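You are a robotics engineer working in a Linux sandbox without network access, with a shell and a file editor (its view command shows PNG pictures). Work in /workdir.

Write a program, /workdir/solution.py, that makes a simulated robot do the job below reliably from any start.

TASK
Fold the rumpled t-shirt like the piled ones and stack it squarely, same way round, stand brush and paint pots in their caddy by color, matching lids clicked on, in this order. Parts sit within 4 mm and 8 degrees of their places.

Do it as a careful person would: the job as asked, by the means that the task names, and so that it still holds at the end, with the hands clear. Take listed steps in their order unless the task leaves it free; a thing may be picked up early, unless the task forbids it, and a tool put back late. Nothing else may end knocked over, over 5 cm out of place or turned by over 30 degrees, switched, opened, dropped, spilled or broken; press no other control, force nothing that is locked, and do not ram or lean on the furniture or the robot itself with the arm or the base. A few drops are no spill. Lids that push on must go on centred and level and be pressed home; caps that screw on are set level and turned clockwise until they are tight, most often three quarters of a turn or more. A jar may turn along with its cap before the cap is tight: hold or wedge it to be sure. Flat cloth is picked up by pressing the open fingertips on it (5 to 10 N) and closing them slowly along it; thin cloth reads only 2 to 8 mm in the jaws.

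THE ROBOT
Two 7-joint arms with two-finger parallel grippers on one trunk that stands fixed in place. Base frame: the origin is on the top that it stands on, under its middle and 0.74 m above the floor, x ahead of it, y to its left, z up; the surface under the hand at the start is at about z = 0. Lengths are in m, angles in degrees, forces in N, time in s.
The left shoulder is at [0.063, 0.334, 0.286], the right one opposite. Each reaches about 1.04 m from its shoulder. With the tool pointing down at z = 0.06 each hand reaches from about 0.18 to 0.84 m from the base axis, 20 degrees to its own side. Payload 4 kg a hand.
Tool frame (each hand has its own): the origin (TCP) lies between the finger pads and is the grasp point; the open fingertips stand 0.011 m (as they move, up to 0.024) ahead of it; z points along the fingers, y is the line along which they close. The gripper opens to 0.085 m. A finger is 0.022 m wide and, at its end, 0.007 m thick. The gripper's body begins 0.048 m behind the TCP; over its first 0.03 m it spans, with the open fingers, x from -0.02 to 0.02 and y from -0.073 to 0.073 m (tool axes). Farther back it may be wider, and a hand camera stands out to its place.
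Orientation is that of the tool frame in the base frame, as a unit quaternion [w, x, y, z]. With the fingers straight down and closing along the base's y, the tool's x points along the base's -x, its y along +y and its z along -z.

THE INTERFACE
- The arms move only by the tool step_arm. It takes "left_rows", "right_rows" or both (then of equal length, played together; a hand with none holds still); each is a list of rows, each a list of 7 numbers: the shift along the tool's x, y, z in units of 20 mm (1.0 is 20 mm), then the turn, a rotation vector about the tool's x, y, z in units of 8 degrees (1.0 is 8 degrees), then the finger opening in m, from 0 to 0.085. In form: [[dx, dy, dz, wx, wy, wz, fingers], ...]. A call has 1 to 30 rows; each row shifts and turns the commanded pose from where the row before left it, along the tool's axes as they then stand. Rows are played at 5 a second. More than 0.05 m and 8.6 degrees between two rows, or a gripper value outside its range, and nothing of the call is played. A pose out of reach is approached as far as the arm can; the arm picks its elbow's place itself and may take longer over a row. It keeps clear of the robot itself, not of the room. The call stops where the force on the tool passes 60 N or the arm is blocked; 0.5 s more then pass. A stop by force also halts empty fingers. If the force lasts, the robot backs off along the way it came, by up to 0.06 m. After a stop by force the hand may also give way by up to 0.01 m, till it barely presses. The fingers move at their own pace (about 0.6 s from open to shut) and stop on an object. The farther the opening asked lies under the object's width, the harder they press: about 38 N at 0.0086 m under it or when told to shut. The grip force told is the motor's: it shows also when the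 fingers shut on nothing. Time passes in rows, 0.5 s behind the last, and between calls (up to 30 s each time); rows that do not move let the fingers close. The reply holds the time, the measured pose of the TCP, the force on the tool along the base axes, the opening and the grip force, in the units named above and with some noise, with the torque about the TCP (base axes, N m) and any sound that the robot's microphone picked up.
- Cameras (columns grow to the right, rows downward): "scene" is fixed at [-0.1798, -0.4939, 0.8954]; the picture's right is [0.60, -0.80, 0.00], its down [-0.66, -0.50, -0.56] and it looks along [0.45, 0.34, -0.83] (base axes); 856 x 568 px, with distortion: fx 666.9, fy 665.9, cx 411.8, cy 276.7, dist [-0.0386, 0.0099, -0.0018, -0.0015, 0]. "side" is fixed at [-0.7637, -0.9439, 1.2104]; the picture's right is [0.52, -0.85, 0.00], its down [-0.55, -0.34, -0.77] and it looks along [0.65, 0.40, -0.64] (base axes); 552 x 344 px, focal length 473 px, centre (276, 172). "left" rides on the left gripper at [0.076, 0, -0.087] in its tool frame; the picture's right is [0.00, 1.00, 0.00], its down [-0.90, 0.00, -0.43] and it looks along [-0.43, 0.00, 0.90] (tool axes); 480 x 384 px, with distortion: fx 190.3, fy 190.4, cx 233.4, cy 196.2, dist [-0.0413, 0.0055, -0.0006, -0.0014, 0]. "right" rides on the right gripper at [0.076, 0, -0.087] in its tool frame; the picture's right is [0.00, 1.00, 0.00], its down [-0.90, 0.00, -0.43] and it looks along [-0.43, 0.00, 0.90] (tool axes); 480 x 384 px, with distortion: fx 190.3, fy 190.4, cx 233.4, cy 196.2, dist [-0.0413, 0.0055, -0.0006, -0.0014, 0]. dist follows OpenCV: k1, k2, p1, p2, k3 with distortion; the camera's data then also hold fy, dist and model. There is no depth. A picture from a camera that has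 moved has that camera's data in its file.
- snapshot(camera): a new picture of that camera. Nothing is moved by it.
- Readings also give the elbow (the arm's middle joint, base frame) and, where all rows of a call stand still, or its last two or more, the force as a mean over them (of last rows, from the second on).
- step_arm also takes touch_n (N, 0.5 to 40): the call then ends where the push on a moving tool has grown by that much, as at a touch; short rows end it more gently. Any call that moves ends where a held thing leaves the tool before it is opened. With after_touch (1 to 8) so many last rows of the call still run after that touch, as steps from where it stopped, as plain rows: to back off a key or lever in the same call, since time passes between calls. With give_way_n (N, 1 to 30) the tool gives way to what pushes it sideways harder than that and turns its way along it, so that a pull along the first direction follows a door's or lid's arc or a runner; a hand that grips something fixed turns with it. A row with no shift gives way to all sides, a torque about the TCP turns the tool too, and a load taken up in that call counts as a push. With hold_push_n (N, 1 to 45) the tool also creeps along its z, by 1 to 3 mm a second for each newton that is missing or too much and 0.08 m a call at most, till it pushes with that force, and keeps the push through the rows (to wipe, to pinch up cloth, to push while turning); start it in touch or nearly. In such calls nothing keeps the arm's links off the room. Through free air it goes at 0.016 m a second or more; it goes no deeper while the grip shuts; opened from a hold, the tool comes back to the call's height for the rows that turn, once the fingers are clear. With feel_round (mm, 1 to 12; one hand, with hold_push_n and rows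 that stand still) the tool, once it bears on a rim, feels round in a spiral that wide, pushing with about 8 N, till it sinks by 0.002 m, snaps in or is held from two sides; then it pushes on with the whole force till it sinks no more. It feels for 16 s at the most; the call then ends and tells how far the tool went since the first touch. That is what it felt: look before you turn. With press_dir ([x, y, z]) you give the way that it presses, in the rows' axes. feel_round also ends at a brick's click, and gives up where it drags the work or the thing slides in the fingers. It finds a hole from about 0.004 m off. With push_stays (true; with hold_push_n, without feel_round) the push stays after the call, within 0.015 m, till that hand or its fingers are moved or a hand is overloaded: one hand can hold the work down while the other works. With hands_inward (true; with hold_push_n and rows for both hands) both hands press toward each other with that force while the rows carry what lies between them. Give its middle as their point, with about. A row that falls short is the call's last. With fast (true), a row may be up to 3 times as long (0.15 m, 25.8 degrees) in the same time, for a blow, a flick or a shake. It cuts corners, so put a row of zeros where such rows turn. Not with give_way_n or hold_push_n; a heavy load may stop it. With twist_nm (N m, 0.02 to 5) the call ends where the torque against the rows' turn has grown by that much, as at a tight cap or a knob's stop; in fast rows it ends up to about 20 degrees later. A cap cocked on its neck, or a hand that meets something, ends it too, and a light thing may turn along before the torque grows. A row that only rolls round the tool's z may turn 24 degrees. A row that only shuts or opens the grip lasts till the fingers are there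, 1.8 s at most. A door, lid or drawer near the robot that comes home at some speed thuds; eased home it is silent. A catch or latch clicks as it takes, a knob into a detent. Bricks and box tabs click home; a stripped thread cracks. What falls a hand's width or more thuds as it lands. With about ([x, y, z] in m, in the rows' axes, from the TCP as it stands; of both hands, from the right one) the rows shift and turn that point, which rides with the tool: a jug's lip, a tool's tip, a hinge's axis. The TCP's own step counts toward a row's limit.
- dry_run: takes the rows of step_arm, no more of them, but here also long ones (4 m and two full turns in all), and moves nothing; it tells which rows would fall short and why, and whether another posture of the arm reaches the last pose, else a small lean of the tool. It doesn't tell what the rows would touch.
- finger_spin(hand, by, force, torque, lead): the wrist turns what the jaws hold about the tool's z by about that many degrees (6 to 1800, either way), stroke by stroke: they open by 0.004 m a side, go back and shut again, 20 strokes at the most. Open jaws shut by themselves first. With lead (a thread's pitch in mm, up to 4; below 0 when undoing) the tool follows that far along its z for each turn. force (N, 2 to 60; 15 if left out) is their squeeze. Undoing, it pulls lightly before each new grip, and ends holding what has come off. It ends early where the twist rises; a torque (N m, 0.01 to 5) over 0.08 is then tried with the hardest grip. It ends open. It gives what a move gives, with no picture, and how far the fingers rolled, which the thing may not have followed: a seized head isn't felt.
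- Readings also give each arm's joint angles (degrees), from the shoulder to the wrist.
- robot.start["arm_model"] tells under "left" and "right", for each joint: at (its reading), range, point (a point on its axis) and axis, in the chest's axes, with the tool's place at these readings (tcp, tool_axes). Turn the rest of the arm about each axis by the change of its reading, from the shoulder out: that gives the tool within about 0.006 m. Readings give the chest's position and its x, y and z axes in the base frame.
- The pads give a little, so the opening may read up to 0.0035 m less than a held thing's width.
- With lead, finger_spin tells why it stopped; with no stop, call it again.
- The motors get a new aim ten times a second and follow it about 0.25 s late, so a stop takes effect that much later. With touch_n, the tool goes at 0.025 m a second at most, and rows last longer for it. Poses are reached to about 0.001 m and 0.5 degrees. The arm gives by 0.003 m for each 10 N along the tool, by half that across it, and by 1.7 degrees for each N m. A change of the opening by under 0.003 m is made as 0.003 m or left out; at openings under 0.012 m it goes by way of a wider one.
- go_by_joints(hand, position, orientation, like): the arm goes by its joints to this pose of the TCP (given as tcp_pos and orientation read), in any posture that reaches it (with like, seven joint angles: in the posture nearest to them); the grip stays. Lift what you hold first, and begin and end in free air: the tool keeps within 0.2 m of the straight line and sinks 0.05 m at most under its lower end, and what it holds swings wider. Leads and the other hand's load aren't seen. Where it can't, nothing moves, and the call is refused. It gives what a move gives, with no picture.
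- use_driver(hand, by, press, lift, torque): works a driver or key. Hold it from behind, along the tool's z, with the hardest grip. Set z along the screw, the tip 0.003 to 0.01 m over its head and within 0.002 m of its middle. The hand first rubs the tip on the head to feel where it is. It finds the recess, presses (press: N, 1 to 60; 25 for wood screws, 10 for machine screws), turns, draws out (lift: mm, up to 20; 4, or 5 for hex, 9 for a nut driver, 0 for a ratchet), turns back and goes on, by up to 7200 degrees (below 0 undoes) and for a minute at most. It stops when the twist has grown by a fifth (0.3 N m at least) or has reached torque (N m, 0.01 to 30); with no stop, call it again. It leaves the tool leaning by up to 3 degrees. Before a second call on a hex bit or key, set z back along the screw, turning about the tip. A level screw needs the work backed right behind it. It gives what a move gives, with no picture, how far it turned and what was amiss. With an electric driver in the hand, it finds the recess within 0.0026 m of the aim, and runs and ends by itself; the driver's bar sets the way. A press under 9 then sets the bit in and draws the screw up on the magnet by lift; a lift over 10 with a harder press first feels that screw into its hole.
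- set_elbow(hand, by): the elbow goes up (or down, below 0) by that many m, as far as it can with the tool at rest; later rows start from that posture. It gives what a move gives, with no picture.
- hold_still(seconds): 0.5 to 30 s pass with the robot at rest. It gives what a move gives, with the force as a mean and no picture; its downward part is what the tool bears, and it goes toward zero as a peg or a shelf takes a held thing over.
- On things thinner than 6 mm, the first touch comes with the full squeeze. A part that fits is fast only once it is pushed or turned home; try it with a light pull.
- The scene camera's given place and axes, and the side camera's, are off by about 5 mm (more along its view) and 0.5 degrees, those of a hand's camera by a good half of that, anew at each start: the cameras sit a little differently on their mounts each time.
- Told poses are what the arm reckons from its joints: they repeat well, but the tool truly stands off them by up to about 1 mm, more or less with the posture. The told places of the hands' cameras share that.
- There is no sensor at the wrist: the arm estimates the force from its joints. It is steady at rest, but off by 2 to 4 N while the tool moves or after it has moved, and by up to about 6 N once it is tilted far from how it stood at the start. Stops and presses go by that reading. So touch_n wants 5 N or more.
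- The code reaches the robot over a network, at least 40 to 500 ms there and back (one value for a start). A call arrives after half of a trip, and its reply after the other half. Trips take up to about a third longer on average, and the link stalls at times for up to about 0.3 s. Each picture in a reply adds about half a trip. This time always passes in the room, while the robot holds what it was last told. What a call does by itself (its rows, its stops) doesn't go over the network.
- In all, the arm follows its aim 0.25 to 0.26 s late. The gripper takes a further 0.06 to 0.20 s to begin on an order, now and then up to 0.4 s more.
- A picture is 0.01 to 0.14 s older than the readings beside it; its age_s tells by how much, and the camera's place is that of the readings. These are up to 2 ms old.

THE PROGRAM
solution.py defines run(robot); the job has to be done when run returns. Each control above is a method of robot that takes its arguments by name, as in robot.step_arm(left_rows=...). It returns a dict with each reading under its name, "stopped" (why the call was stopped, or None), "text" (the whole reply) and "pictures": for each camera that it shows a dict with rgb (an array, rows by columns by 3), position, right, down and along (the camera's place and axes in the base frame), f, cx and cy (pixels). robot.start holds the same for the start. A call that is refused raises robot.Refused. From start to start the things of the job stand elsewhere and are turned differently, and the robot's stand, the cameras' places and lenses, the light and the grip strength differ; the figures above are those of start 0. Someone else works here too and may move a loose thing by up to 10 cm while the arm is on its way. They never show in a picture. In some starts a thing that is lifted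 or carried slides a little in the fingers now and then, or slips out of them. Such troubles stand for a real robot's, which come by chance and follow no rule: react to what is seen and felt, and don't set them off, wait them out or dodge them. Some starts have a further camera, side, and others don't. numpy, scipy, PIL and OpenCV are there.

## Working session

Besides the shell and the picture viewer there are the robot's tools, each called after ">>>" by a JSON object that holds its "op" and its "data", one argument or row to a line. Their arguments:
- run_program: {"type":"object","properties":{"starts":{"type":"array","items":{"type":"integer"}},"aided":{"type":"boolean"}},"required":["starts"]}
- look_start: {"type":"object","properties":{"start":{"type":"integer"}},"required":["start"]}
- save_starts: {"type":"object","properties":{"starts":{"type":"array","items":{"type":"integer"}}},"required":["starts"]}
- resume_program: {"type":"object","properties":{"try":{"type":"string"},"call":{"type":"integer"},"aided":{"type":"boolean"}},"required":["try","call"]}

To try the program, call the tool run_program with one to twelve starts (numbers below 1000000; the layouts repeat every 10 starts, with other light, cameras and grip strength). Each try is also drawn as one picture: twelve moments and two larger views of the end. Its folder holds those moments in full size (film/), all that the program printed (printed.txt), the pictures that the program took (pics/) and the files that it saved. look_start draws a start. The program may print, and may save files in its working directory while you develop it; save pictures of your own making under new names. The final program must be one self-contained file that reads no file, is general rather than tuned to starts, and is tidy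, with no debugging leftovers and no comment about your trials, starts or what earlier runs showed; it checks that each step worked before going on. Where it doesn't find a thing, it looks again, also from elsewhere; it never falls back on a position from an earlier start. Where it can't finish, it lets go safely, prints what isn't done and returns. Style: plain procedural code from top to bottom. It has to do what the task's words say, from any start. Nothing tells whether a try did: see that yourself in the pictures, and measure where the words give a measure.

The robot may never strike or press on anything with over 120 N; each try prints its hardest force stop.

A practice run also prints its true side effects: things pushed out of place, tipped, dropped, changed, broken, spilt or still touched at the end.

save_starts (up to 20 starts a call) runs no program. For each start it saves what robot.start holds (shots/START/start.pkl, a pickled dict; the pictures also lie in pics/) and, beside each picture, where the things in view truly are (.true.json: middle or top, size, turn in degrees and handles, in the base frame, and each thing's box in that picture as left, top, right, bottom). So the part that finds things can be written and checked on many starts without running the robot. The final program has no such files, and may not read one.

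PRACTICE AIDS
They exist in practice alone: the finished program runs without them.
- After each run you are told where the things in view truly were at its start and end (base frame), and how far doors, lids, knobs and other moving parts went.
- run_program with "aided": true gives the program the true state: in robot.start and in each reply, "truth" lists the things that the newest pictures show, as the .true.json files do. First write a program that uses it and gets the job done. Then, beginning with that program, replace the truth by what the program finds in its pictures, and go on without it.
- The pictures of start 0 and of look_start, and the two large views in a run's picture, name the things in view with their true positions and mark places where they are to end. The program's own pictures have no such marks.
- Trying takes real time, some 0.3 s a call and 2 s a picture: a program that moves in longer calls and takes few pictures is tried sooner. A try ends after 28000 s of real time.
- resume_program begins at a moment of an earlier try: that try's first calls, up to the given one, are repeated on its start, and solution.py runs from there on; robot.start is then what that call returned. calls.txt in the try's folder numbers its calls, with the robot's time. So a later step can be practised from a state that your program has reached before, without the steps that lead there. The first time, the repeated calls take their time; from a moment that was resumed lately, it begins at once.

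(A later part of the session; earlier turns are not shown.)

```bash
cd /workdir; head -154 runs/054_start168/log.txt | cut -c1-260
```

```text
#1 t=4.1 rt=4  l[0.3807, 0.0002, 0.3293] F[-0.2, -0.4, 1.7] o=0.0853/0.0 q3=25 ev=0.24  
#2 snap left
#3 t=7.2 rt=9  l[0.2498, 0.2997, 0.3008] F[0.1, -1.1, 0.8] o=0.0853/0.0 q3=32 ev=0.31  
#4 t=14.0 rt=18  r[0.3668, -0.4405, 0.2512] F[0.8, -0.6, 0.9] o=0.0853/0.0 q3=12 ev=-0.17  
#5 snap right
#6 t=16.0 rt=22  r[0.3814, -0.4084, 0.1701] F[0.0, -1.6, 2.2] o=0.0853/0.0 q3=8 ev=-0.13  
#7 snap right
#8 t=21.0 rt=29  r[0.4193, -0.3348, 0.1595] F[-1.2, 0.1, 0.2] o=0.0853/0.2 q3=36 ev=-0.05  
#9 snap right
#10 t=24.7 rt=35  r[0.3938, -0.3876, 0.159] F[0.6, 0.4, 0.1] o=0.0853/0.0 q3=15 ev=-0.11  
#11 snap right
#12 t=28.4 rt=41  r[0.4512, -0.4037, 0.1605] F[-1.4, 0.0, 0.4] o=0.0853/0.1 q3=-8 ev=-0.12  
#13 snap right
CALIBRATE_CAMERA -> None
#14 t=30.0 rt=45  r[0.5045, -0.4468, 0.1344] F[-0.9, 1.4, 1.7] o=0.0853/0.0 q3=-7 ev=-0.10  
#15 snap right
TARGET_FOR brush 3 -> [ 0.4927 -0.4292  0.03  ]
#16 t=32.0 rt=48  r[0.3619, -0.4701, 0.2503] F[-0.3, 0.0, 0.5] o=0.0853/0.2 q3=-7 ev=-0.18  
#17 snap right
#18 t=34.6 rt=53  r[0.2908, -0.5666, 0.1353] F[0.3, 0.1, 0.8] o=0.0853/0.1 q3=0 ev=-0.20  
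#19 snap right
LYING_IN <pic> [ 0.2722 -0.5274  0.078 ] brush 3 -> None
FIND_THING brush 3 -> ([ 0.2725 -0.5281  0.078 ], None)
#20 t=36.6 rt=57  r[0.2726, -0.5277, 0.1102] F[-0.7, 0.2, 0.8] o=0.0346/0.1 q3=-1 ev=-0.19  
#21 t=38.5 rt=59 {'touch_n': 9} r[0.2728, -0.5284, 0.0808] F[0.3, 1.4, 2.8] o=0.0346/0.1 q3=-2 ev=-0.19  
#22 t=39.9 rt=62  r[0.273, -0.5284, 0.0805] F[1.3, 1.4, 5.0] o=0.0169/36.9 q3=-2 ev=-0.19  
GRIP 0.0180 [  0.2725  -0.5281   0.0803 295.1868  -0.       0.          nan] 0.0300 -> True
TAKE brush 3 -> [ 0.0005 -0.      0.0025]
#23 t=42.5 rt=67  r[0.3384, -0.4984, 0.1495] F[-0.4, 0.2, 0.7] o=0.0302/0.2 q3=-6 ev=-0.18  
DROPPED ('brush', 3) 0.25 [ 0.328  -0.5037] goal [ 0.4929 -0.4295]
#24 t=43.8 rt=68  r[0.3384, -0.4984, 0.1496] F[-0.3, 0.2, 0.7] o=0.0605/0.0 q3=-6 ev=-0.18  
#25 t=45.0 rt=69  r[0.3383, -0.4984, 0.1495] F[0.1, 0.5, 1.9] o=0.0605/0.1 q3=-6 ev=-0.18  
#26 t=46.1 rt=72  r[0.3383, -0.4985, 0.1496] F[0.2, 0.5, 1.9] o=0.0292/0.0 q3=-6 ev=-0.18  
#27 t=47.0 rt=73  r[0.3386, -0.4982, 0.1704] F[-0.4, 0.8, -0.7] o=0.0292/0.1 q3=-7 ev=-0.18  
PUT_BACK brush 3 [ 0.0005 -0.      0.0025] -> None
#28 t=49.3 rt=75  r[0.4178, -0.407, 0.1694] F[-0.3, -0.6, -0.5] o=0.0292/0.2 q3=-12 ev=-0.14  
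#29 snap right
#30 t=52.0 rt=80  r[0.5007, -0.4407, 0.1547] F[0.2, 0.1, 0.5] o=0.0292/0.1 q3=-11 ev=-0.11  
#31 snap right
IS_SEATED brush 3 -> False
#32 t=53.3 rt=83  r[0.5039, -0.4462, 0.1349] F[1.0, -0.3, 2.2] o=0.0292/0.0 q3=-9 ev=-0.11  
#33 snap right
TARGET_FOR brush 3 -> [ 0.4925 -0.4288  0.03  ]
#34 t=55.8 rt=86  r[0.2902, -0.5667, 0.136] F[0.9, 1.5, 0.5] o=0.0292/0.0 q3=-7 ev=-0.21  
#35 snap right
LYING_IN <pic> [ 0.2725 -0.5281  0.078 ] brush 3 -> ([ 0.3923 -0.5079  0.015 ], 315.0000)
#36 t=58.2 rt=90  r[0.4166, -0.5428, 0.1349] F[-0.5, 0.9, 0.2] o=0.0292/0.2 q3=-9 ev=-0.17  
#37 snap right
LYING_IN <pic> [ 0.3923 -0.5079  0.015 ] brush 3 -> ([ 0.3905 -0.5076  0.015 ], 315.0004)
FIND_THING brush 3 -> ([ 0.3905 -0.5076  0.015 ], 315.0004)
#38 t=65.5 rt=100  r[0.3923, -0.5112, 0.1352] F[0.9, 0.2, 0.3] o=0.0853/0.1 q3=54 ev=-0.02  
#39 t=68.0 rt=103  r[0.3913, -0.5073, 0.0749] F[0.3, -0.1, 0.8] o=0.0853/0.0 q3=54 ev=0.02  
#40 t=70.9 rt=106 {'touch_n': 9} r[0.3905, -0.5084, 0.0237] F[0.4, 0.1, 1.0] o=0.0853/0.0 q3=46 ev=0.02  
#41 t=72.5 rt=109  r[0.3914, -0.5076, 0.0255] F[-0.6, -0.9, 0.4] o=0.0724/36.7 q3=46 ev=0.03  
GRIP 0.0720 [ 0.3905 -0.5076  0.0248 45.0004  0.      0.      0.072 ] 0.0500 -> True
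#42 t=80.0 rt=121  r[0.4413, -0.1842, 0.1278] F[0.0, 0.2, 0.7] o=0.0724/36.4 q3=7 ev=-0.01  
#43 t=81.8 rt=125  r[0.4502, -0.1283, 0.1268] F[0.5, -0.5, 1.4] o=0.0/28.3 q3=-2 ev=0.00 STOP stopped in row 5 (right hand): the held thing left the tool ['heard: thud']
#44 t=83.3 rt=126  r[0.4502, -0.1284, 0.1268] F[0.7, -0.6, 1.1] o=0.0835/0.1 q3=-2 ev=0.00  
#45 t=84.3 rt=127  r[0.4501, -0.1282, 0.1472] F[-0.9, 0.7, 0.1] o=0.0835/0.0 q3=-2 ev=-0.01  
STAND_UP brush 3 [ 0.3905 -0.5076  0.015 ] 315.0004 -> [ 0.3905 -0.5076  0.015 ]
TAKE brush 3 -> None
#46 t=86.8 rt=130  r[0.4179, -0.4068, 0.1701] F[-0.6, 0.3, 1.0] o=0.0835/0.0 q3=-8 ev=-0.14  
#47 snap right
#48 t=89.0 rt=135  r[0.5012, -0.4418, 0.1552] F[0.2, 1.4, 1.2] o=0.0835/0.0 q3=-4 ev=-0.10  
#49 snap right
IS_SEATED brush 3 -> False
#50 t=90.2 rt=138  r[0.5039, -0.4463, 0.1347] F[-0.6, -1.1, 1.4] o=0.0835/0.0 q3=-4 ev=-0.10  
#51 snap right
TARGET_FOR brush 3 -> [ 0.4927 -0.4291  0.03  ]
#52 t=92.9 rt=141  r[0.4153, -0.5425, 0.1353] F[1.3, 0.4, 0.5] o=0.0835/0.0 q3=-5 ev=-0.16  
#53 snap right
LYING_IN <pic> [ 0.3905 -0.5076  0.015 ] brush 3 -> None
#54 t=95.7 rt=147  r[0.3636, -0.4726, 0.2494] F[0.5, 2.6, -0.3] o=0.0835/0.1 q3=-8 ev=-0.18  
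#55 snap right
#56 t=98.6 rt=152  r[0.4409, -0.3936, 0.251] F[0.2, -0.1, 0.5] o=0.0835/0.1 q3=-13 ev=-0.15  
#57 snap right
#58 t=100.9 rt=156  r[0.3914, -0.352, 0.2489] F[-0.4, -0.6, -1.2] o=0.0835/0.1 q3=-15 ev=-0.17  
#59 snap right
#60 t=104.2 rt=160  r[0.2775, -0.5696, 0.2496] F[-1.2, 0.2, 1.2] o=0.0835/0.0 q3=5 ev=-0.19  
#61 snap right
#62 t=106.5 rt=165  r[0.2526, -0.4258, 0.2501] F[0.2, -1.3, -0.2] o=0.0835/0.1 q3=-5 ev=-0.21  
#63 snap right
#64 t=109.4 rt=169  r[0.4073, -0.2296, 0.2507] F[0.5, -0.3, -0.8] o=0.0835/0.1 q3=-28 ev=-0.14  
#65 snap right
#66 t=113.3 rt=175  r[0.1643, -0.6184, 0.2509] F[0.5, 2.0, 1.4] o=0.0835/0.0 q3=20 ev=-0.20  
#67 snap right
#68 t=118.7 rt=182  r[0.4753, -0.1022, 0.2481] F[2.1, 0.2, 1.0] o=0.0835/0.1 q3=-32 ev=-0.03  
#69 snap right
#70 t=121.6 rt=186  r[0.4789, -0.1668, 0.1352] F[-1.2, -0.5, 0.1] o=0.0835/0.0 q3=-29 ev=-0.03  
#71 snap right
LYING_IN <pic> [ 0.4549 -0.132   0.072 ] brush 3 -> ([ 0.4757 -0.1492  0.009 ], 171.8699)
#72 t=123.1 rt=190  r[0.4999, -0.1841, 0.1355] F[-1.1, -0.9, -1.1] o=0.0835/0.0 q3=-28 ev=-0.03  
#73 snap right
LYING_IN <pic> [ 0.4757 -0.1492  0.009 ] brush 3 -> ([ 0.475  -0.1491  0.009 ], 171.2538)
FIND_THING brush 3 -> ([ 0.475  -0.1491  0.009 ], 171.2538)
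#74 t=128.4 rt=198  r[0.474, -0.1492, 0.0769] F[1.0, 0.7, 1.0] o=0.0335/0.0 q3=6 ev=0.04  
#75 t=131.2 rt=201 {'touch_n': 9} r[0.4754, -0.1494, 0.0267] F[0.5, -0.9, 2.1] o=0.0335/0.2 q3=5 ev=0.07  
#76 t=132.5 rt=203  r[0.4754, -0.1494, 0.0268] F[0.5, -0.9, 2.1] o=0.0173/36.8 q3=5 ev=0.07  
GRIP 0.0180 [  0.475   -0.1491   0.0273 171.2538   0.       0.       0.018 ] 0.0500 -> True
#77 t=138.4 rt=213  r[0.4575, -0.0796, 0.0396] F[0.5, -1.4, 1.2] o=0.0173/36.9 q3=-23 ev=0.07  
#78 t=140.4 rt=217 {'touch_n': 7} r[0.4579, -0.0795, 0.0271] F[-0.5, 0.3, 2.4] o=0.0173/36.2 q3=-22 ev=0.07 STOP stopped in row 5 (right hand): touch 
#79 t=141.6 rt=219  r[0.4579, -0.0796, 0.027] F[-0.3, 0.2, 1.8] o=0.0256/0.0 q3=-22 ev=0.07  
#80 t=144.5 rt=222  r[0.4675, -0.0941, 0.0275] F[0.1, -0.3, -1.5] o=0.0256/0.1 q3=-53 ev=-0.05  
#81 t=145.6 rt=223  r[0.4678, -0.094, 0.0267] F[0.2, -0.5, -0.8] o=0.0169/36.2 q3=-53 ev=-0.05  
#82 t=149.5 rt=229  r[0.4501, -0.0668, 0.0668] F[-1.6, 1.1, 1.4] o=0.0169/36.5 q3=-9 ev=0.14  
#83 t=151.4 rt=233 {'touch_n': 7} r[0.4497, -0.0662, 0.0528] F[-1.4, 0.9, 2.6] o=0.0169/36.8 q3=-9 ev=0.14 STOP stopped in row 6 (right hand): touch 
#84 t=152.8 rt=235  r[0.4498, -0.0663, 0.0527] F[-1.1, 0.8, 1.9] o=0.0295/0.0 q3=-9 ev=0.14  
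#85 t=154.1 rt=236  r[0.4501, -0.0666, 0.1347] F[-2.2, 1.8, 0.0] o=0.0295/0.1 q3=-11 ev=0.10  
#86 t=156.0 rt=238  r[0.4496, -0.0662, 0.1349] F[0.5, -0.1, 1.5] o=0.0295/0.1 q3=-28 ev=0.02  
STAND_UP brush 3 [ 0.475  -0.1491  0.009 ] 171.2538 -> [ 0.4582 -0.0792  0.072 ]
TAKE brush 3 -> None
#87 t=158.8 rt=241  r[0.4177, -0.4069, 0.1692] F[0.2, 1.1, 0.5] o=0.0295/0.1 q3=-31 ev=-0.17  
#88 snap right
#89 t=160.8 rt=245  r[0.5012, -0.4417, 0.1551] F[-0.2, 1.5, 1.8] o=0.0295/0.0 q3=-28 ev=-0.15  
#90 snap right
IS_SEATED brush 3 -> False
#91 t=162.0 rt=247  r[0.5035, -0.4466, 0.1345] F[0.2, -0.3, 1.1] o=0.0295/0.1 q3=-28 ev=-0.15  
#92 snap right
TARGET_FOR brush 3 -> [ 0.4925 -0.4291  0.03  ]
#93 t=165.8 rt=252  r[0.4829, -0.1158, 0.1352] F[-0.1, 0.4, 2.0] o=0.0295/0.0 q3=-28 ev=0.00  
#94 snap right
LYING_IN <pic> [ 0.4582 -0.0792  0.072 ] brush 3 -> None
FIND_THING brush 3 -> ([ 0.4594 -0.0823  0.072 ], None)
#95 t=167.8 rt=256  r[0.4598, -0.0817, 0.1046] F[0.5, -2.0, 0.8] o=0.0346/0.1 q3=-26 ev=0.03  
#96 t=169.9 rt=259 {'touch_n': 9} r[0.4585, -0.082, 0.0738] F[0.9, -1.0, 1.0] o=0.0346/0.1 q3=-25 ev=0.05  
#97 t=172.1 rt=262  r[0.4595, -0.0816, 0.0745] F[-0.4, -0.8, 0.8] o=0.0169/37.3 q3=-25 ev=0.05  
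GRIP 0.0180 [  0.4594  -0.0823   0.0743 303.9304   0.      -0.          nan] 0.0300 -> True
TAKE brush 3 -> [-0.0005 -0.      0.0025]
#98 t=176.2 rt=268  r[0.4935, -0.4289, 0.1286] F[0.2, 1.0, -0.7] o=0.0169/36.5 q3=-28 ev=-0.14  
#99 t=177.2 rt=270  r[0.4923, -0.4287, 0.1265] F[0.3, -0.1, 0.4] o=0.0169/37.2 q3=-28 ev=-0.14  
#100 t=180.6 rt=277 {'touch_n': 7} r[0.4922, -0.4291, 0.0845] F[0.4, 0.7, 2.1] o=0.0169/36.5 q3=-26 ev=-0.13 STOP stopped in row 13 (right hand): touch 
#101 snap right
AFTER_SLIDE brush [-0.0005 -0.      0.0025] -> [-0.0005  0.      0.0065]
#102 t=182.1 rt=280  r[0.4922, -0.4291, 0.0844] F[0.6, 0.7, 1.2] o=0.0295/0.1 q3=-26 ev=-0.13  
#103 t=183.2 rt=282  r[0.4918, -0.4291, 0.1352] F[0.8, 0.3, 1.1] o=0.0295/0.1 q3=-28 ev=-0.15  
#104 t=184.6 rt=283  r[0.4166, -0.4066, 0.1696] F[0.8, 0.0, 0.6] o=0.0295/0.1 q3=-33 ev=-0.18  
#105 snap right
#106 t=186.7 rt=287  r[0.501, -0.4422, 0.1542] F[-0.7, 0.1, 0.5] o=0.0295/0.0 q3=-30 ev=-0.15  
#107 snap right
IS_SEATED brush 3 -> True
#108 t=188.7 rt=290  r[0.4006, -0.3499, 0.1358] F[0.5, 0.4, 1.5] o=0.0295/0.1 q3=-32 ev=-0.15  
#109 snap right
TARGET_FOR pot 0 -> [ 0.3775 -0.314   0.03  ]
#110 t=192.9 rt=297  r[0.1786, -0.4544, 0.1349] F[-0.8, 1.1, 1.4] o=0.0295/0.1 q3=-90 ev=-0.31  ['right SHORT: row 7 (row 7: joint 4 at its end (1 is at the shoulder); short by 0.013 m and 2.0 degrees)']
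#111 t=194.0 rt=299  r[0.1615, -0.4645, 0.1374] F[0.9, 0.2, 1.4] o=0.0295/0.1 q3=-90 ev=-0.30  ['right SHORT: row 2 (row 2: joint 4 at its end (1 is at the shoulder); short by 0.02 m and 3.0 degrees)']
#112 t=199.1 rt=304  r[-0.0341, -0.5526, 0.1353] F[1.4, 0.5, 0.3] o=0.0295/0.1 q3=-74 ev=-0.33  
#113 snap right
#114 t=203.3 rt=311  r[-0.0991, -0.4878, 0.1351] F[0.0, -0.8, 0.0] o=0.0295/0.1 q3=-128 ev=-0.50  
#115 snap right
LYING_IN <pic> [-0.1236 -0.4518  0.05  ] pot 0 -> None
#116 t=210.7 rt=321  r[0.2089, -0.4767, 0.212] F[-1.5, -0.7, -0.4] o=0.0295/0.1 q3=-115 ev=-0.26  
#117 t=214.4 rt=327  r[0.3632, -0.4706, 0.25] F[0.3, 0.2, 0.7] o=0.0295/0.1 q3=-85 ev=0.05  
#118 snap right
#119 t=221.7 rt=335  r[0.3791, -0.4703, 0.1754] F[-0.2, 0.0, 1.6] o=0.0295/0.1 q3=-120 ev=-0.02  
```

```bash
cd /workdir; cat src/a_core.py; cat spy.py
```

```text
"""Fold the t-shirt onto its pile, stand the brush and the paint pots in their caddy, click the lids on.

Lengths are in m and angles in degrees, in the base frame. A hand's pose is the array
[x, y, z, yaw, lean x, lean y, opening]; the lean is the way the fingers point off the vertical.
"""
import itertools
import re

import cv2
import numpy as np
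from scipy import ndimage
from scipy.optimize import least_squares
from scipy.spatial.transform import Rotation

HANDS = ("left", "right")
SHOULDER = {"left": np.array([0.063, 0.334, 0.286]), "right": np.array([0.063, -0.334, 0.286])}
WRIST_TO_TCP = 0.31
WRIST_NEAREST, WRIST_FARTHEST = 0.25, 0.68
CAMERA_ASIDE = 0.076
CAMERA_ABOVE = 0.087
OPEN = 0.085

# The robot, its last readings, and what has been found out so far.
job = {}


# ---------------------------------------------------------------- geometry

def toward(angle):
    """Unit vector along a heading."""
    return np.stack([np.cos(np.radians(angle)), np.sin(np.radians(angle))], -1)


def heading(vector):
    return np.degrees(np.arctan2(vector[1], vector[0]))


def length(vector):
    return np.linalg.norm(vector, axis=-1)


def wrap(angle, middle=0.0, period=360.0):
    """The equal angle that lies nearest to middle."""
    return (angle - middle + period / 2) % period - period / 2 + middle


def turned(points, angle):
    """Points of the plane, turned about the origin."""
    return np.asarray(points) @ np.array([toward(angle), toward(angle + 90)])


def at_height(points, z):
    points = np.asarray(points, float)[..., :2]
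    return np.concatenate([points, np.full(points.shape[:-1] + (1,), z)], -1)


# ---------------------------------------------------------------- moving

def tool_axes(pose):
    lean = Rotation.from_rotvec([pose[5], -pose[4], 0], degrees=True)
    return (lean * Rotation.from_euler("z", pose[3], degrees=True)).as_matrix() * [-1, 1, -1]


def bearing(hand, point):
    """Heading from the arm's base to a point. The wrist can take yaws of 10 to 350 degrees more."""
    return wrap(heading(point[:2] - SHOULDER[hand][:2]), -45 if hand == "left" else 45)


def pose_of(hand):
    place = np.array(job["readings"][hand + "_tcp_pos"])
    axes = Rotation.from_quat(np.roll(job["readings"][hand + "_orientation"], -1)).as_matrix()
    lean = toward(heading(axes[:, 2])) * np.degrees(np.arctan2(length(axes[:2, 2]), -axes[2, 2]))
    upright = Rotation.from_rotvec([-lean[1], lean[0], 0], degrees=True).as_matrix() @ axes
    roll = job["readings"][hand + "_joint angles"][6] * (1 if hand == "right" else -1)
    yaw = wrap(heading(-upright[:, 0]), bearing(hand, place) + 180 + roll)
    return np.array([*place, yaw, *lean, job["opening"][hand]])


def way(at=(), z=np.nan, yaw=np.nan, lean=(np.nan, np.nan), opening=np.nan):
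    """A pose to go to; what is left out stays as it is."""
    pose = np.array([np.nan, np.nan, z, yaw, *lean, opening])
    pose[:len(at)] = at
    return pose


def note(reply):
    job["readings"].update(reply)
    job["sounds"] += [line for line in reply["text"].splitlines() if line.startswith("heard")]
    return reply


def row_between(old, new, opening):
    axes = tool_axes(old)
    spin = Rotation.from_matrix(axes.T @ tool_axes(new)).as_rotvec(degrees=True)
    return np.r_[(new - old)[:3] @ axes / 0.02, spin / 8, opening].tolist()


def play(*stages, stride=0.04, **options):
    """Go through stages ({hand: pose}) in straight lines. Tells whether the last one was reached.

    Close to the robot's body a long row may fall short, which ends the call; the rest then goes in shorter rows.
    """
    hands = [hand for hand in HANDS if any(hand in stage for stage in stages)]
    poses = {hand: pose_of(hand) for hand in hands}
    rows, filled, stage_of_row = {hand: [] for hand in hands}, [], []
    for stage in stages:
        goals = {hand: np.where(np.isnan(stage.get(hand, pose)), pose, stage.get(hand, pose))
                 for hand, pose in poses.items()}
        shift = max(length((goals[hand] - poses[hand])[:3]) for hand in hands)
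        turn = max(length((goals[hand] - poses[hand])[3:6]) for hand in hands)
        count = int(np.ceil(max(shift / stage.get("stride", stride), turn / 8, 1e-3)))
        for hand in hands:
            track = np.linspace(poses[hand], goals[hand], count + 1)
            rows[hand] += [row_between(old, new, goals[hand][6]) for old, new in zip(track, track[1:])]
        stage_of_row += [len(filled)] * count
        filled.append({**stage, **goals})
        poses = goals
    for first in range(0, len(stage_of_row), 30):
        part = {hand + "_rows": rows[hand][first:first + 30] for hand in hands}
        reply = note(job["robot"].step_arm(**part, **options))
        short = re.search(r"out of reach.*?row (\d+)", reply["text"])
        reached = stage_of_row[:first + (int(short[1]) if short else 30)][-1]
        job["opening"].update({hand: filled[reached][hand][6] for hand in hands})
        if reply["stopped"]:
            return False
        if short and stride > 0.01:
            return play(*filled[reached:], stride=stride / 2, **options)
        if short:
            break
    return all(length((pose_of(hand) - poses[hand])[:3]) < 0.015 for hand in hands)


def move(hand, *ways, **options):
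    return play(*[{hand: pose} for pose in ways], **options)


def go_by_joints(hand, pose, like):
    """Go to a pose in the posture that is most like the given joint angles, or else by rows."""
    orientation = np.roll(Rotation.from_matrix(tool_axes(pose)).as_quat(), 1)
    try:
        note(job["robot"].go_by_joints(hand=hand, position=pose[:3].tolist(), orientation=orientation.tolist(),
                                       like=[float(angle) for angle in like]))
    except job["robot"].Refused:
        move(hand, pose)


def push(hand, force, seconds, **options):
    """Press straight down with a force."""
    rows = [[0, 0, 0, 0, 0, 0, job["opening"][hand]]] * round(5 * seconds)
    down = (-tool_axes(pose_of(hand))[2]).tolist()
    note(job["robot"].step_arm(**{hand + "_rows": rows}, hold_push_n=force, press_dir=down, **options))


def opening_of(hand):
    return job["readings"][hand + "_opening"]


def tip_ahead(opening):
    """How far the fingertips stand ahead of the TCP."""
    return np.interp(opening, [0.012, 0.025, 0.04, 0.055, 0.07, 0.085],
                     [0.0243, 0.0242, 0.0227, 0.0203, 0.0165, 0.0112])


def reach_lean(hand, point, along=None):
    """The least lean that brings the wrist within its shoulder's reach; along limits it to one heading."""
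    out = np.asarray(point[:2]) - SHOULDER[hand][:2]
    inward = heading(-out if length(out) < 0.4 else out)
    line = toward(inward if along is None else wrap(along, inward, 180))
    for angle in range(0, 40):
        slant = toward(angle) * WRIST_TO_TCP
        reach = length(np.r_[out - line * slant[1], point[2] + slant[0] - SHOULDER[hand][2]])
        if WRIST_NEAREST < reach < WRIST_FARTHEST:
            break
    return line * angle


def raise_elbow(hand):
    """Bring a leaning elbow upright, where it is clear of the wall and of the other arm."""
    for _ in range(2):
        if abs(job["readings"][hand + "_joint angles"][2]) > 25:
            note(job["robot"].set_elbow(hand=hand, by=0.2))


# ---------------------------------------------------------------- pictures

def corrected(picture, error):
    """The picture's camera, shifted and turned on its mount by error."""
    axes = np.array([picture["right"], picture["down"], picture["along"]])
    right, down, along = Rotation.from_rotvec(error[3:6]).as_matrix() @ axes
    return dict(picture, position=picture["position"] + error[:3] @ axes, right=right, down=down, along=along)


def look(hand):
    picture = job["robot"].snapshot(camera=hand)["pictures"][hand]
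    return corrected(picture, job["mount"][hand])


def project(picture, points):
    """Pixel places of points; those behind or far beside the camera fall outside the picture."""
    offset = np.asarray(points) - picture["position"]
    depth = np.maximum(offset @ picture["along"], 1e-3)
    x, y = np.clip(offset @ picture["right"] / depth, -3, 3), np.clip(offset @ picture["down"] / depth, -3, 3)
    k1, k2, p1, p2, k3 = picture["dist"]
    r2 = x * x + y * y
    gain = 1 + r2 * (k1 + r2 * (k2 + r2 * k3))
    return np.stack([picture["f"] * (x * gain + 2 * p1 * x * y + p2 * (r2 + 2 * x * x)) + picture["cx"],
                     picture["fy"] * (y * gain + p1 * (r2 + 2 * y * y) + 2 * p2 * x * y) + picture["cy"]], -1)


def sample(picture, points, past_fingers=False):
    """Colours at a 2-D array of points; NaN outside the picture and where the fingers may hide them."""
    pixels = project(picture, points).astype(np.float32)
    image = picture["rgb"].astype(np.float32)
    if not past_fingers:
        image[int(picture["cy"] + 0.17 * picture["fy"]):] = np.nan
    colours = cv2.remap(image, pixels[..., 0], pixels[..., 1], cv2.INTER_CUBIC, borderValue=(np.nan,) * 3)
    return np.maximum(colours, 0)


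def grid(middle, half, pitch, angle=0.0):
    """A square of points round middle; its first index runs along the heading angle."""
    steps = np.arange(-round(half / pitch), round(half / pitch) + 1) * pitch
    return np.asarray(middle)[:2] + turned(np.stack(np.meshgrid(steps, steps, indexing="ij"), -1), angle)


def smooth(image):
    return cv2.GaussianBlur(image, (3, 3), 0)


def tint(colours):
    """Redness, blueness and brightness on a log scale, so that light and colour cast only add."""
    red, green, blue = np.moveaxis(np.log(colours + 12), -1, 0)
    return np.stack([red - green, blue - green, 0.4 * green], -1)


def view_pose(hand, target, z, yaw, slant=0.15):
    """The pose at height z whose camera looks down on target, by slant toward the fingers."""
    place = at_height(target[:2] + toward(yaw) * (CAMERA_ASIDE - slant * (z + CAMERA_ABOVE)), z)
    return way(place, yaw=yaw, lean=reach_lean(hand, place))


def distance_to_line(points, start, end):
    span = end - start
    share = np.clip((points - start) @ span / max(span @ span, 1e-9), 0, 1)
    return length(points - start - np.multiply.outer(share, span))
"""dev only: log the robot's calls"""
import numpy as np, time, builtins, os
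np.set_printoptions(precision=4, suppress=True, linewidth=220)
def log(*a):
    with open('log.txt','a') as f: builtins.print(*a,file=f)
def startno(): return int(os.getcwd().split('start')[-1].split('_')[0])
class Capped(Exception): pass
class Spy:
    cap=1e9
    def __init__(s,r): s.r=r; s.start=r.start; s.Refused=r.Refused; s.n=0; s.truth=r.start.get('truth'); s.t0=time.time()
    def __getattr__(s,name):
        f=getattr(s.r,name)
        def g(**k):
            try: r=f(**k)
            except s.Refused as e: log('REFUSED',name,e); raise
            s.n+=1
            if r.get('time_s',0)-s.start['time_s']>s.cap: raise Capped
            if r.get('truth'): s.truth=r['truth']
            if name=='snapshot': log(f'#{s.n} snap',k['camera']); return r
            if name=='dry_run': log(f'#{s.n} dry',r['text'][:150]); return r
            o={a:b for a,b in k.items() if 'rows' not in a and a not in('position','orientation','like','press_dir')}
            hs=[h for h in('left','right') if h+'_rows' in k or k.get('hand')==h] or ['left','right']
            extra=[l.replace('hand out of reach, approached as far as the arm can','SHORT')[:200] for l in r['text'].split('\n') if not l.startswith(('left_','right_','chest','time_s','stop')) and 'allow a turn' not in l]
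            log(f"#{s.n} t={r['time_s']} rt={time.time()-s.t0:.0f}",o or '',*[f"{h[0]}{r[h+'_tcp_pos']} F{r[h+'_wrist_force']} o={r[h+'_opening']}/{r[h+'_gripper_force']} q3={r[h+'_joint angles'][2]:.0f} ev={(r[h+'_elbow'][0]+r[h+'_elbow'][1])*.707:.2f}" for h in hs],'STOP '+r['stopped'].replace('the force on the tool changed by as much as was asked','touch').split(';')[0][:100] if r['stopped'] else '',extra or '')
            return r
        return g
    def thing(s,name):
        for t in s.truth or []:
            if t['name']==name: return t
def trace(M,*names):
    import functools
    for n in names:
        def mk(f,n):
            def g(*a,**k):
                r=f(*a,**k)
                sh=lambda x: '<pic>' if isinstance(x,dict) else f'<{x.shape}>' if isinstance(x,np.ndarray) and x.size>12 else '('+', '.join(map(sh,x))+')' if isinstance(x,(tuple,list)) else f'{x:.4f}' if isinstance(x,float) else str(x).replace('\n','')
                log(n.upper(),*map(sh,a),'->',sh(r)); return r
            return g
        setattr(M,n,mk(getattr(M,n),n))
```

```bash
cd /workdir; cat src/c_paint_see.py
```

```text
# ---------------------------------------------------------------- seeing the paint things

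BOARD_TOP, CADDY_TOP = 0.006, 0.03
HEIGHT = {"brush": 0.072, "pot": 0.044, "lid": 0.012, "hole": 0.0}
RADIUS = {"brush": 0.009, "pot": 0.02, "lid": 0.0235}
SEEN_RADIUS = {"pot": 0.0192, "lid": 0.0228, "hole": 0.021}
BAND_LENGTH = {"brush": 0.036, "pot": 0.031}
BAND_TO_MIDDLE = {"brush": 0.017, "pot": 0.0045}
SEAT = {"brush": 0.01, "pot": 0.012, "lid": 0.049, "hole": CADDY_TOP}
# In the caddy's own axes: three holes for pots, each with a colour label beside it, then the brush's.
CADDY_HALF = np.array([0.106, 0.032])
HOLES = np.array([[-0.0757, 0.006], [-0.0199, 0.006], [0.0359, 0.006], [0.0859, 0.006]])
HOLE_RADII = (0.021, 0.021, 0.021, 0.01)
BRUSH_HOLE = 3
LABEL_ASIDE = np.array([0, -0.0295])


def fit_circle(picture, middle, radius, kind, reach=0.004):
    """Fit a level circle to a "pot"'s rim, a "hole" or a "lid"'s outline: middle, radius, share that fits."""
    middle = np.array(middle, float)
    spokes = at_height(toward(np.arange(0, 360, 6)), 0)
    design = spokes + [0, 0, 1]
    # Where a lid's side faces the camera, its outline is its lower edge.
    lower = np.outer(spokes @ (picture["position"] - middle) > radius, [0, 0, HEIGHT["lid"] * (kind == "lid")])
    pixel = length(picture["position"] - middle) / picture["f"]
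    for span in (reach, 2.5 * pixel, 2 * pixel):
        offsets = np.arange(-span - 3 * pixel, span + 3 * pixel, 0.1 * pixel)
        colours = sample(picture, (middle - lower)[:, None] + spokes[:, None] * (radius + offsets)[:, None])
        seen = ndimage.minimum_filter1d(np.isfinite(colours).all((1, 2)), 3, mode="wrap")
        colours = ndimage.convolve1d(np.nan_to_num(colours), [0.25, 0.5, 0.25], axis=0, mode="wrap")
        if kind == "pot":
            response = -ndimage.gaussian_filter1d(colours[..., 2], 7, order=2) * 50
        elif kind == "hole":
            response = ndimage.gaussian_filter1d(colours[..., 0], 5, order=1) * 10
        else:
            response = length(ndimage.gaussian_filter1d(tint(colours), 8, axis=1, order=1)) * 1000
        found = offsets[30:-30][response[:, 30:-30].argmax(1)]
        strength = np.maximum(response[:, 30:-30].max(1), 0) * seen
        trust = np.minimum(strength / max(np.median(strength), 3), 1)
        weight = trust
        for scale in (2, 1, 0.5, 0.4, 0.4):
            change = np.linalg.lstsq(design * weight[:, None], found * weight, rcond=None)[0]
            miss = found - design @ change
            weight = trust / (1 + (miss / pixel / scale) ** 2)
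        middle[:2] += change[:2]
        radius += change[2]
    return middle, radius, np.mean((abs(miss) < 0.6 * pixel) & (trust > 0.3))


def ring(image, radius):
    """For each pixel, the values at 24 places round it."""
    shifts = np.round(toward(np.arange(0, 360, 15)) * radius).astype(int)
    return np.stack([np.roll(image, tuple(shift), (0, 1)) for shift in shifts])


def mostly(values):
    """The level that three quarters of the values round a ring reach."""
    return np.sort(np.nan_to_num(values, nan=-9), 0)[len(values) // 4]


def peaks(score, least, apart):
    """Indices of the local maxima over least, best first."""
    score = np.nan_to_num(score, nan=-np.inf)
    places = np.argwhere((score == ndimage.maximum_filter(score, apart)) & (score > least))
    return sorted(map(tuple, places), key=lambda place: -score[place])


def patch_colour(picture, points):
    """The colour of a patch, from the part with the least glare."""
    colours = sample(picture, points).reshape(-1, 3)
    return np.median(colours[np.argsort(colours.min(1))[:len(colours) // 3]], 0)


def discs_in(picture, around, kind, foot):
    """Open pots, lids or holes near a place, best first: (middle of the top, colour)."""
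    pitch, wanted, top = 0.00125, SEEN_RADIUS[kind], foot + HEIGHT[kind]
    points = at_height(grid(around, 0.18, pitch), top)
    colours = sample(picture, points)
    if np.isnan(colours).all():
        return []
    if kind == "pot":
        blue = np.log(colours[..., 2] + 12)
        inner, rim, outer = (ring(blue, (wanted + step) / pitch) for step in (-0.004, 0, 0.004))
        # Glare pales the paint inside the rim, and the bare table outside it is as white as the rim.
        outer = np.minimum(outer, np.nanpercentile(blue, 85) - 0.55)
        score = mostly(np.minimum(rim - inner + 0.15, rim - outer) + 0.2 * (rim - inner)) - 0.1
    elif kind == "hole":
        red = np.log(colours[..., 0] + 12)
        inner, outer = (ring(red, (wanted + step) / pitch) for step in (-0.002, 0.002))
        score = mostly(outer - inner)
    else:
        tints = tint(smooth(colours))
        inner, outer = (ring(tints, (wanted + step) / pitch) for step in (-0.004, 0.004))
        score = mostly(length(outer - inner)) - np.median(length(inner - tints), 0)
    found = []
    for place in peaks(score, 0.05, 25)[:14]:
        middle, radius, share = fit_circle(picture, points[place], wanted, kind)
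        colour = patch_colour(picture, at_height(grid(middle, 0.011, 0.002), top))
        # A bright lid blurs outward over the dark caddy.
        if share > 0.42 and 0.91 < radius / wanted < (1.18 if kind == "lid" else 1.09) and np.isfinite(colour).all():
            found.append((middle, colour))
    return found


def blobs_in(picture, around, z, kind, number):
    """The patches that have the colour of the brush's handle, or of a pot, as points 1 mm apart at height z."""
    points = at_height(grid(around, 0.18, 0.001), z)
    tints = tint(smooth(sample(picture, points)))
    if kind == "brush":
        painted = (tints[..., 0] > 0.6) & (tints[..., 0] + tints[..., 1] > 0.35)
    else:
        # Toward the sides of a pot, its band is darker and richer than its label on the caddy.
        label = tint(job["labels"][number])
        painted = distance_to_line(tints, label, label * [1.6, 1.8, 0.9]) < 0.17 + 0.08 * length(label[:2])
        painted = ndimage.binary_closing(painted, iterations=3)
    labels, count = ndimage.label(ndimage.binary_opening(painted, iterations=4))
    unseen = ndimage.binary_dilation(np.isnan(tints[..., 0]), iterations=3)
    return [points[blob] for blob in (labels == k + 1 for k in range(count)) if not unseen[blob].any()]


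def brush_in(picture, around, foot):
    """The middle of the top of the standing brush's red handle, or None."""
    blobs = [blob for blob in blobs_in(picture, around, foot + HEIGHT["brush"] - 0.016, "brush", BRUSH_HOLE)
             if 150 < len(blob) < 1000]
    if not blobs:
        return None
    return max(blobs, key=lambda blob: tint(sample(picture, blob[None]))[..., 0].mean()).mean(0) + [0, 0, 0.016]


def lying_in(picture, around, kind, number):
    """The middle of a pot or the brush that lies on its side, and the heading toward its top; or None.

    Its coloured band gives its axis. The pale collar beside the band is a pot's neck, but the ferrule of the brush.
    """
    z, width, found = ground_at(around) + RADIUS[kind], 2 * RADIUS[kind], []
    collar = grid((BAND_LENGTH[kind] / 2 + 0.007, 0), 0.003, 0.001)
    for band in blobs_in(picture, around, z, kind, number):
        middle, edge = squared(band[:, :2], 0)
        if ground_at(middle) == CADDY_TOP or not 0.7 < len(band) * 1e-6 / (BAND_LENGTH[kind] * width) < 1.3:
            continue
        for frame in [(middle, edge + turn) for turn in (0, 90, 180, 270)]:
            pale, beyond = (sample(picture, at_height(from_frame(collar + [step, 0], frame), z))[..., 2].mean()
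                            for step in (0, 0.017))
            if pale > 0.8 * beyond and abs(np.ptp(in_frame(band[:, :2], frame)[:, 1]) / width - 1) < 0.2:
                whole = from_frame([BAND_TO_MIDDLE[kind], 0], frame)
                found.append((pale - beyond / 2, at_height(whole, z), frame[1] + 180 * (kind == "brush")))
    return max(found, key=lambda each: each[0])[1:] if found else None


def slide_in(picture, kind, top):
    """How far a held pot or brush has slid down from where its top was, by the edges of its top."""
    slides = np.arange(-0.003, 0.021, 0.0005)
    away = heading(top - picture["position"])

    def tints(angle, inset):
        edge = top[:2] + toward(angle + np.arange(-20, 21, 5)) * (RADIUS[kind] - inset)
        return tint(sample(picture, np.array([at_height(edge, top[2] - slide) for slide in slides]), True).mean(1))

    if kind == "brush":
        step = (tints(away, 0.002) - tints(away, -0.002))[:, 0]
    else:
        step = sum((tints(angle, 0.001) - tints(angle, 0.005))[:, 1:] @ [1, 2.5] for angle in (away, away + 180))
    return slides[np.nan_to_num(step).argmax()]


def holes_of(caddy):
    return at_height(caddy[0] + turned(HOLES, caddy[1]), CADDY_TOP)


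def holes_in(picture, caddy):
    """The caddy's empty holes that show clearly, by their number."""
    fits = [fit_circle(picture, hole, radius, "hole", 0.006) for hole, radius in zip(holes_of(caddy), HOLE_RADII)]
    return {number: middle for number, (middle, radius, share) in enumerate(fits)
            if share > 0.65 and abs(radius - HOLE_RADII[number]) < 0.0014}


def label_colours(picture, caddy):
    patch = grid((0, 0), 0.012, 0.002) * [1, 0.15] + LABEL_ASIDE
    return np.array([patch_colour(picture, at_height(caddy[0] + turned(hole + patch, caddy[1]), CADDY_TOP))
                     for hole in HOLES[:3]])


def labels_show(picture, caddy):
    """Whether a label shows where the caddy would have it, once the labels are known."""
    return job["labels"] is None or (length(tint(label_colours(picture, caddy)) - tint(job["labels"])) < 0.25).any()


def caddy_in(picture, around, last):
    """Find the caddy by its row of three: its (middle, heading) and what shows in each place.

    Its brush hole tells which way round it stands; once that is filled, its last heading does.
    """
    discs = []
    for kind in ("pot", "lid", "hole"):
        for top, colour in discs_in(picture, around, kind, SEAT[kind]):
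            if all(length(project(picture, top) - project(picture, other[1])) > 12 for other in discs):
                discs.append((kind, top, colour))
    rows = []
    for row in itertools.permutations(discs, 3):
        places = np.array([top[:2] for _, top, _ in row])
        angle = heading(places[2] - places[0])
        caddy = (places - turned(HOLES[:3], angle)).mean(0), angle
        miss = length(holes_of(caddy)[:3, :2] - places).max()
        if miss < 0.0045 and (BRUSH_HOLE in holes_in(picture, caddy) if last is None
                              else abs(wrap(angle - last[1])) < 90 and labels_show(picture, caddy)):
            rows.append((miss, caddy, row))
    return min(rows, key=lambda each: each[0])[1:] if rows else (None, None)
```

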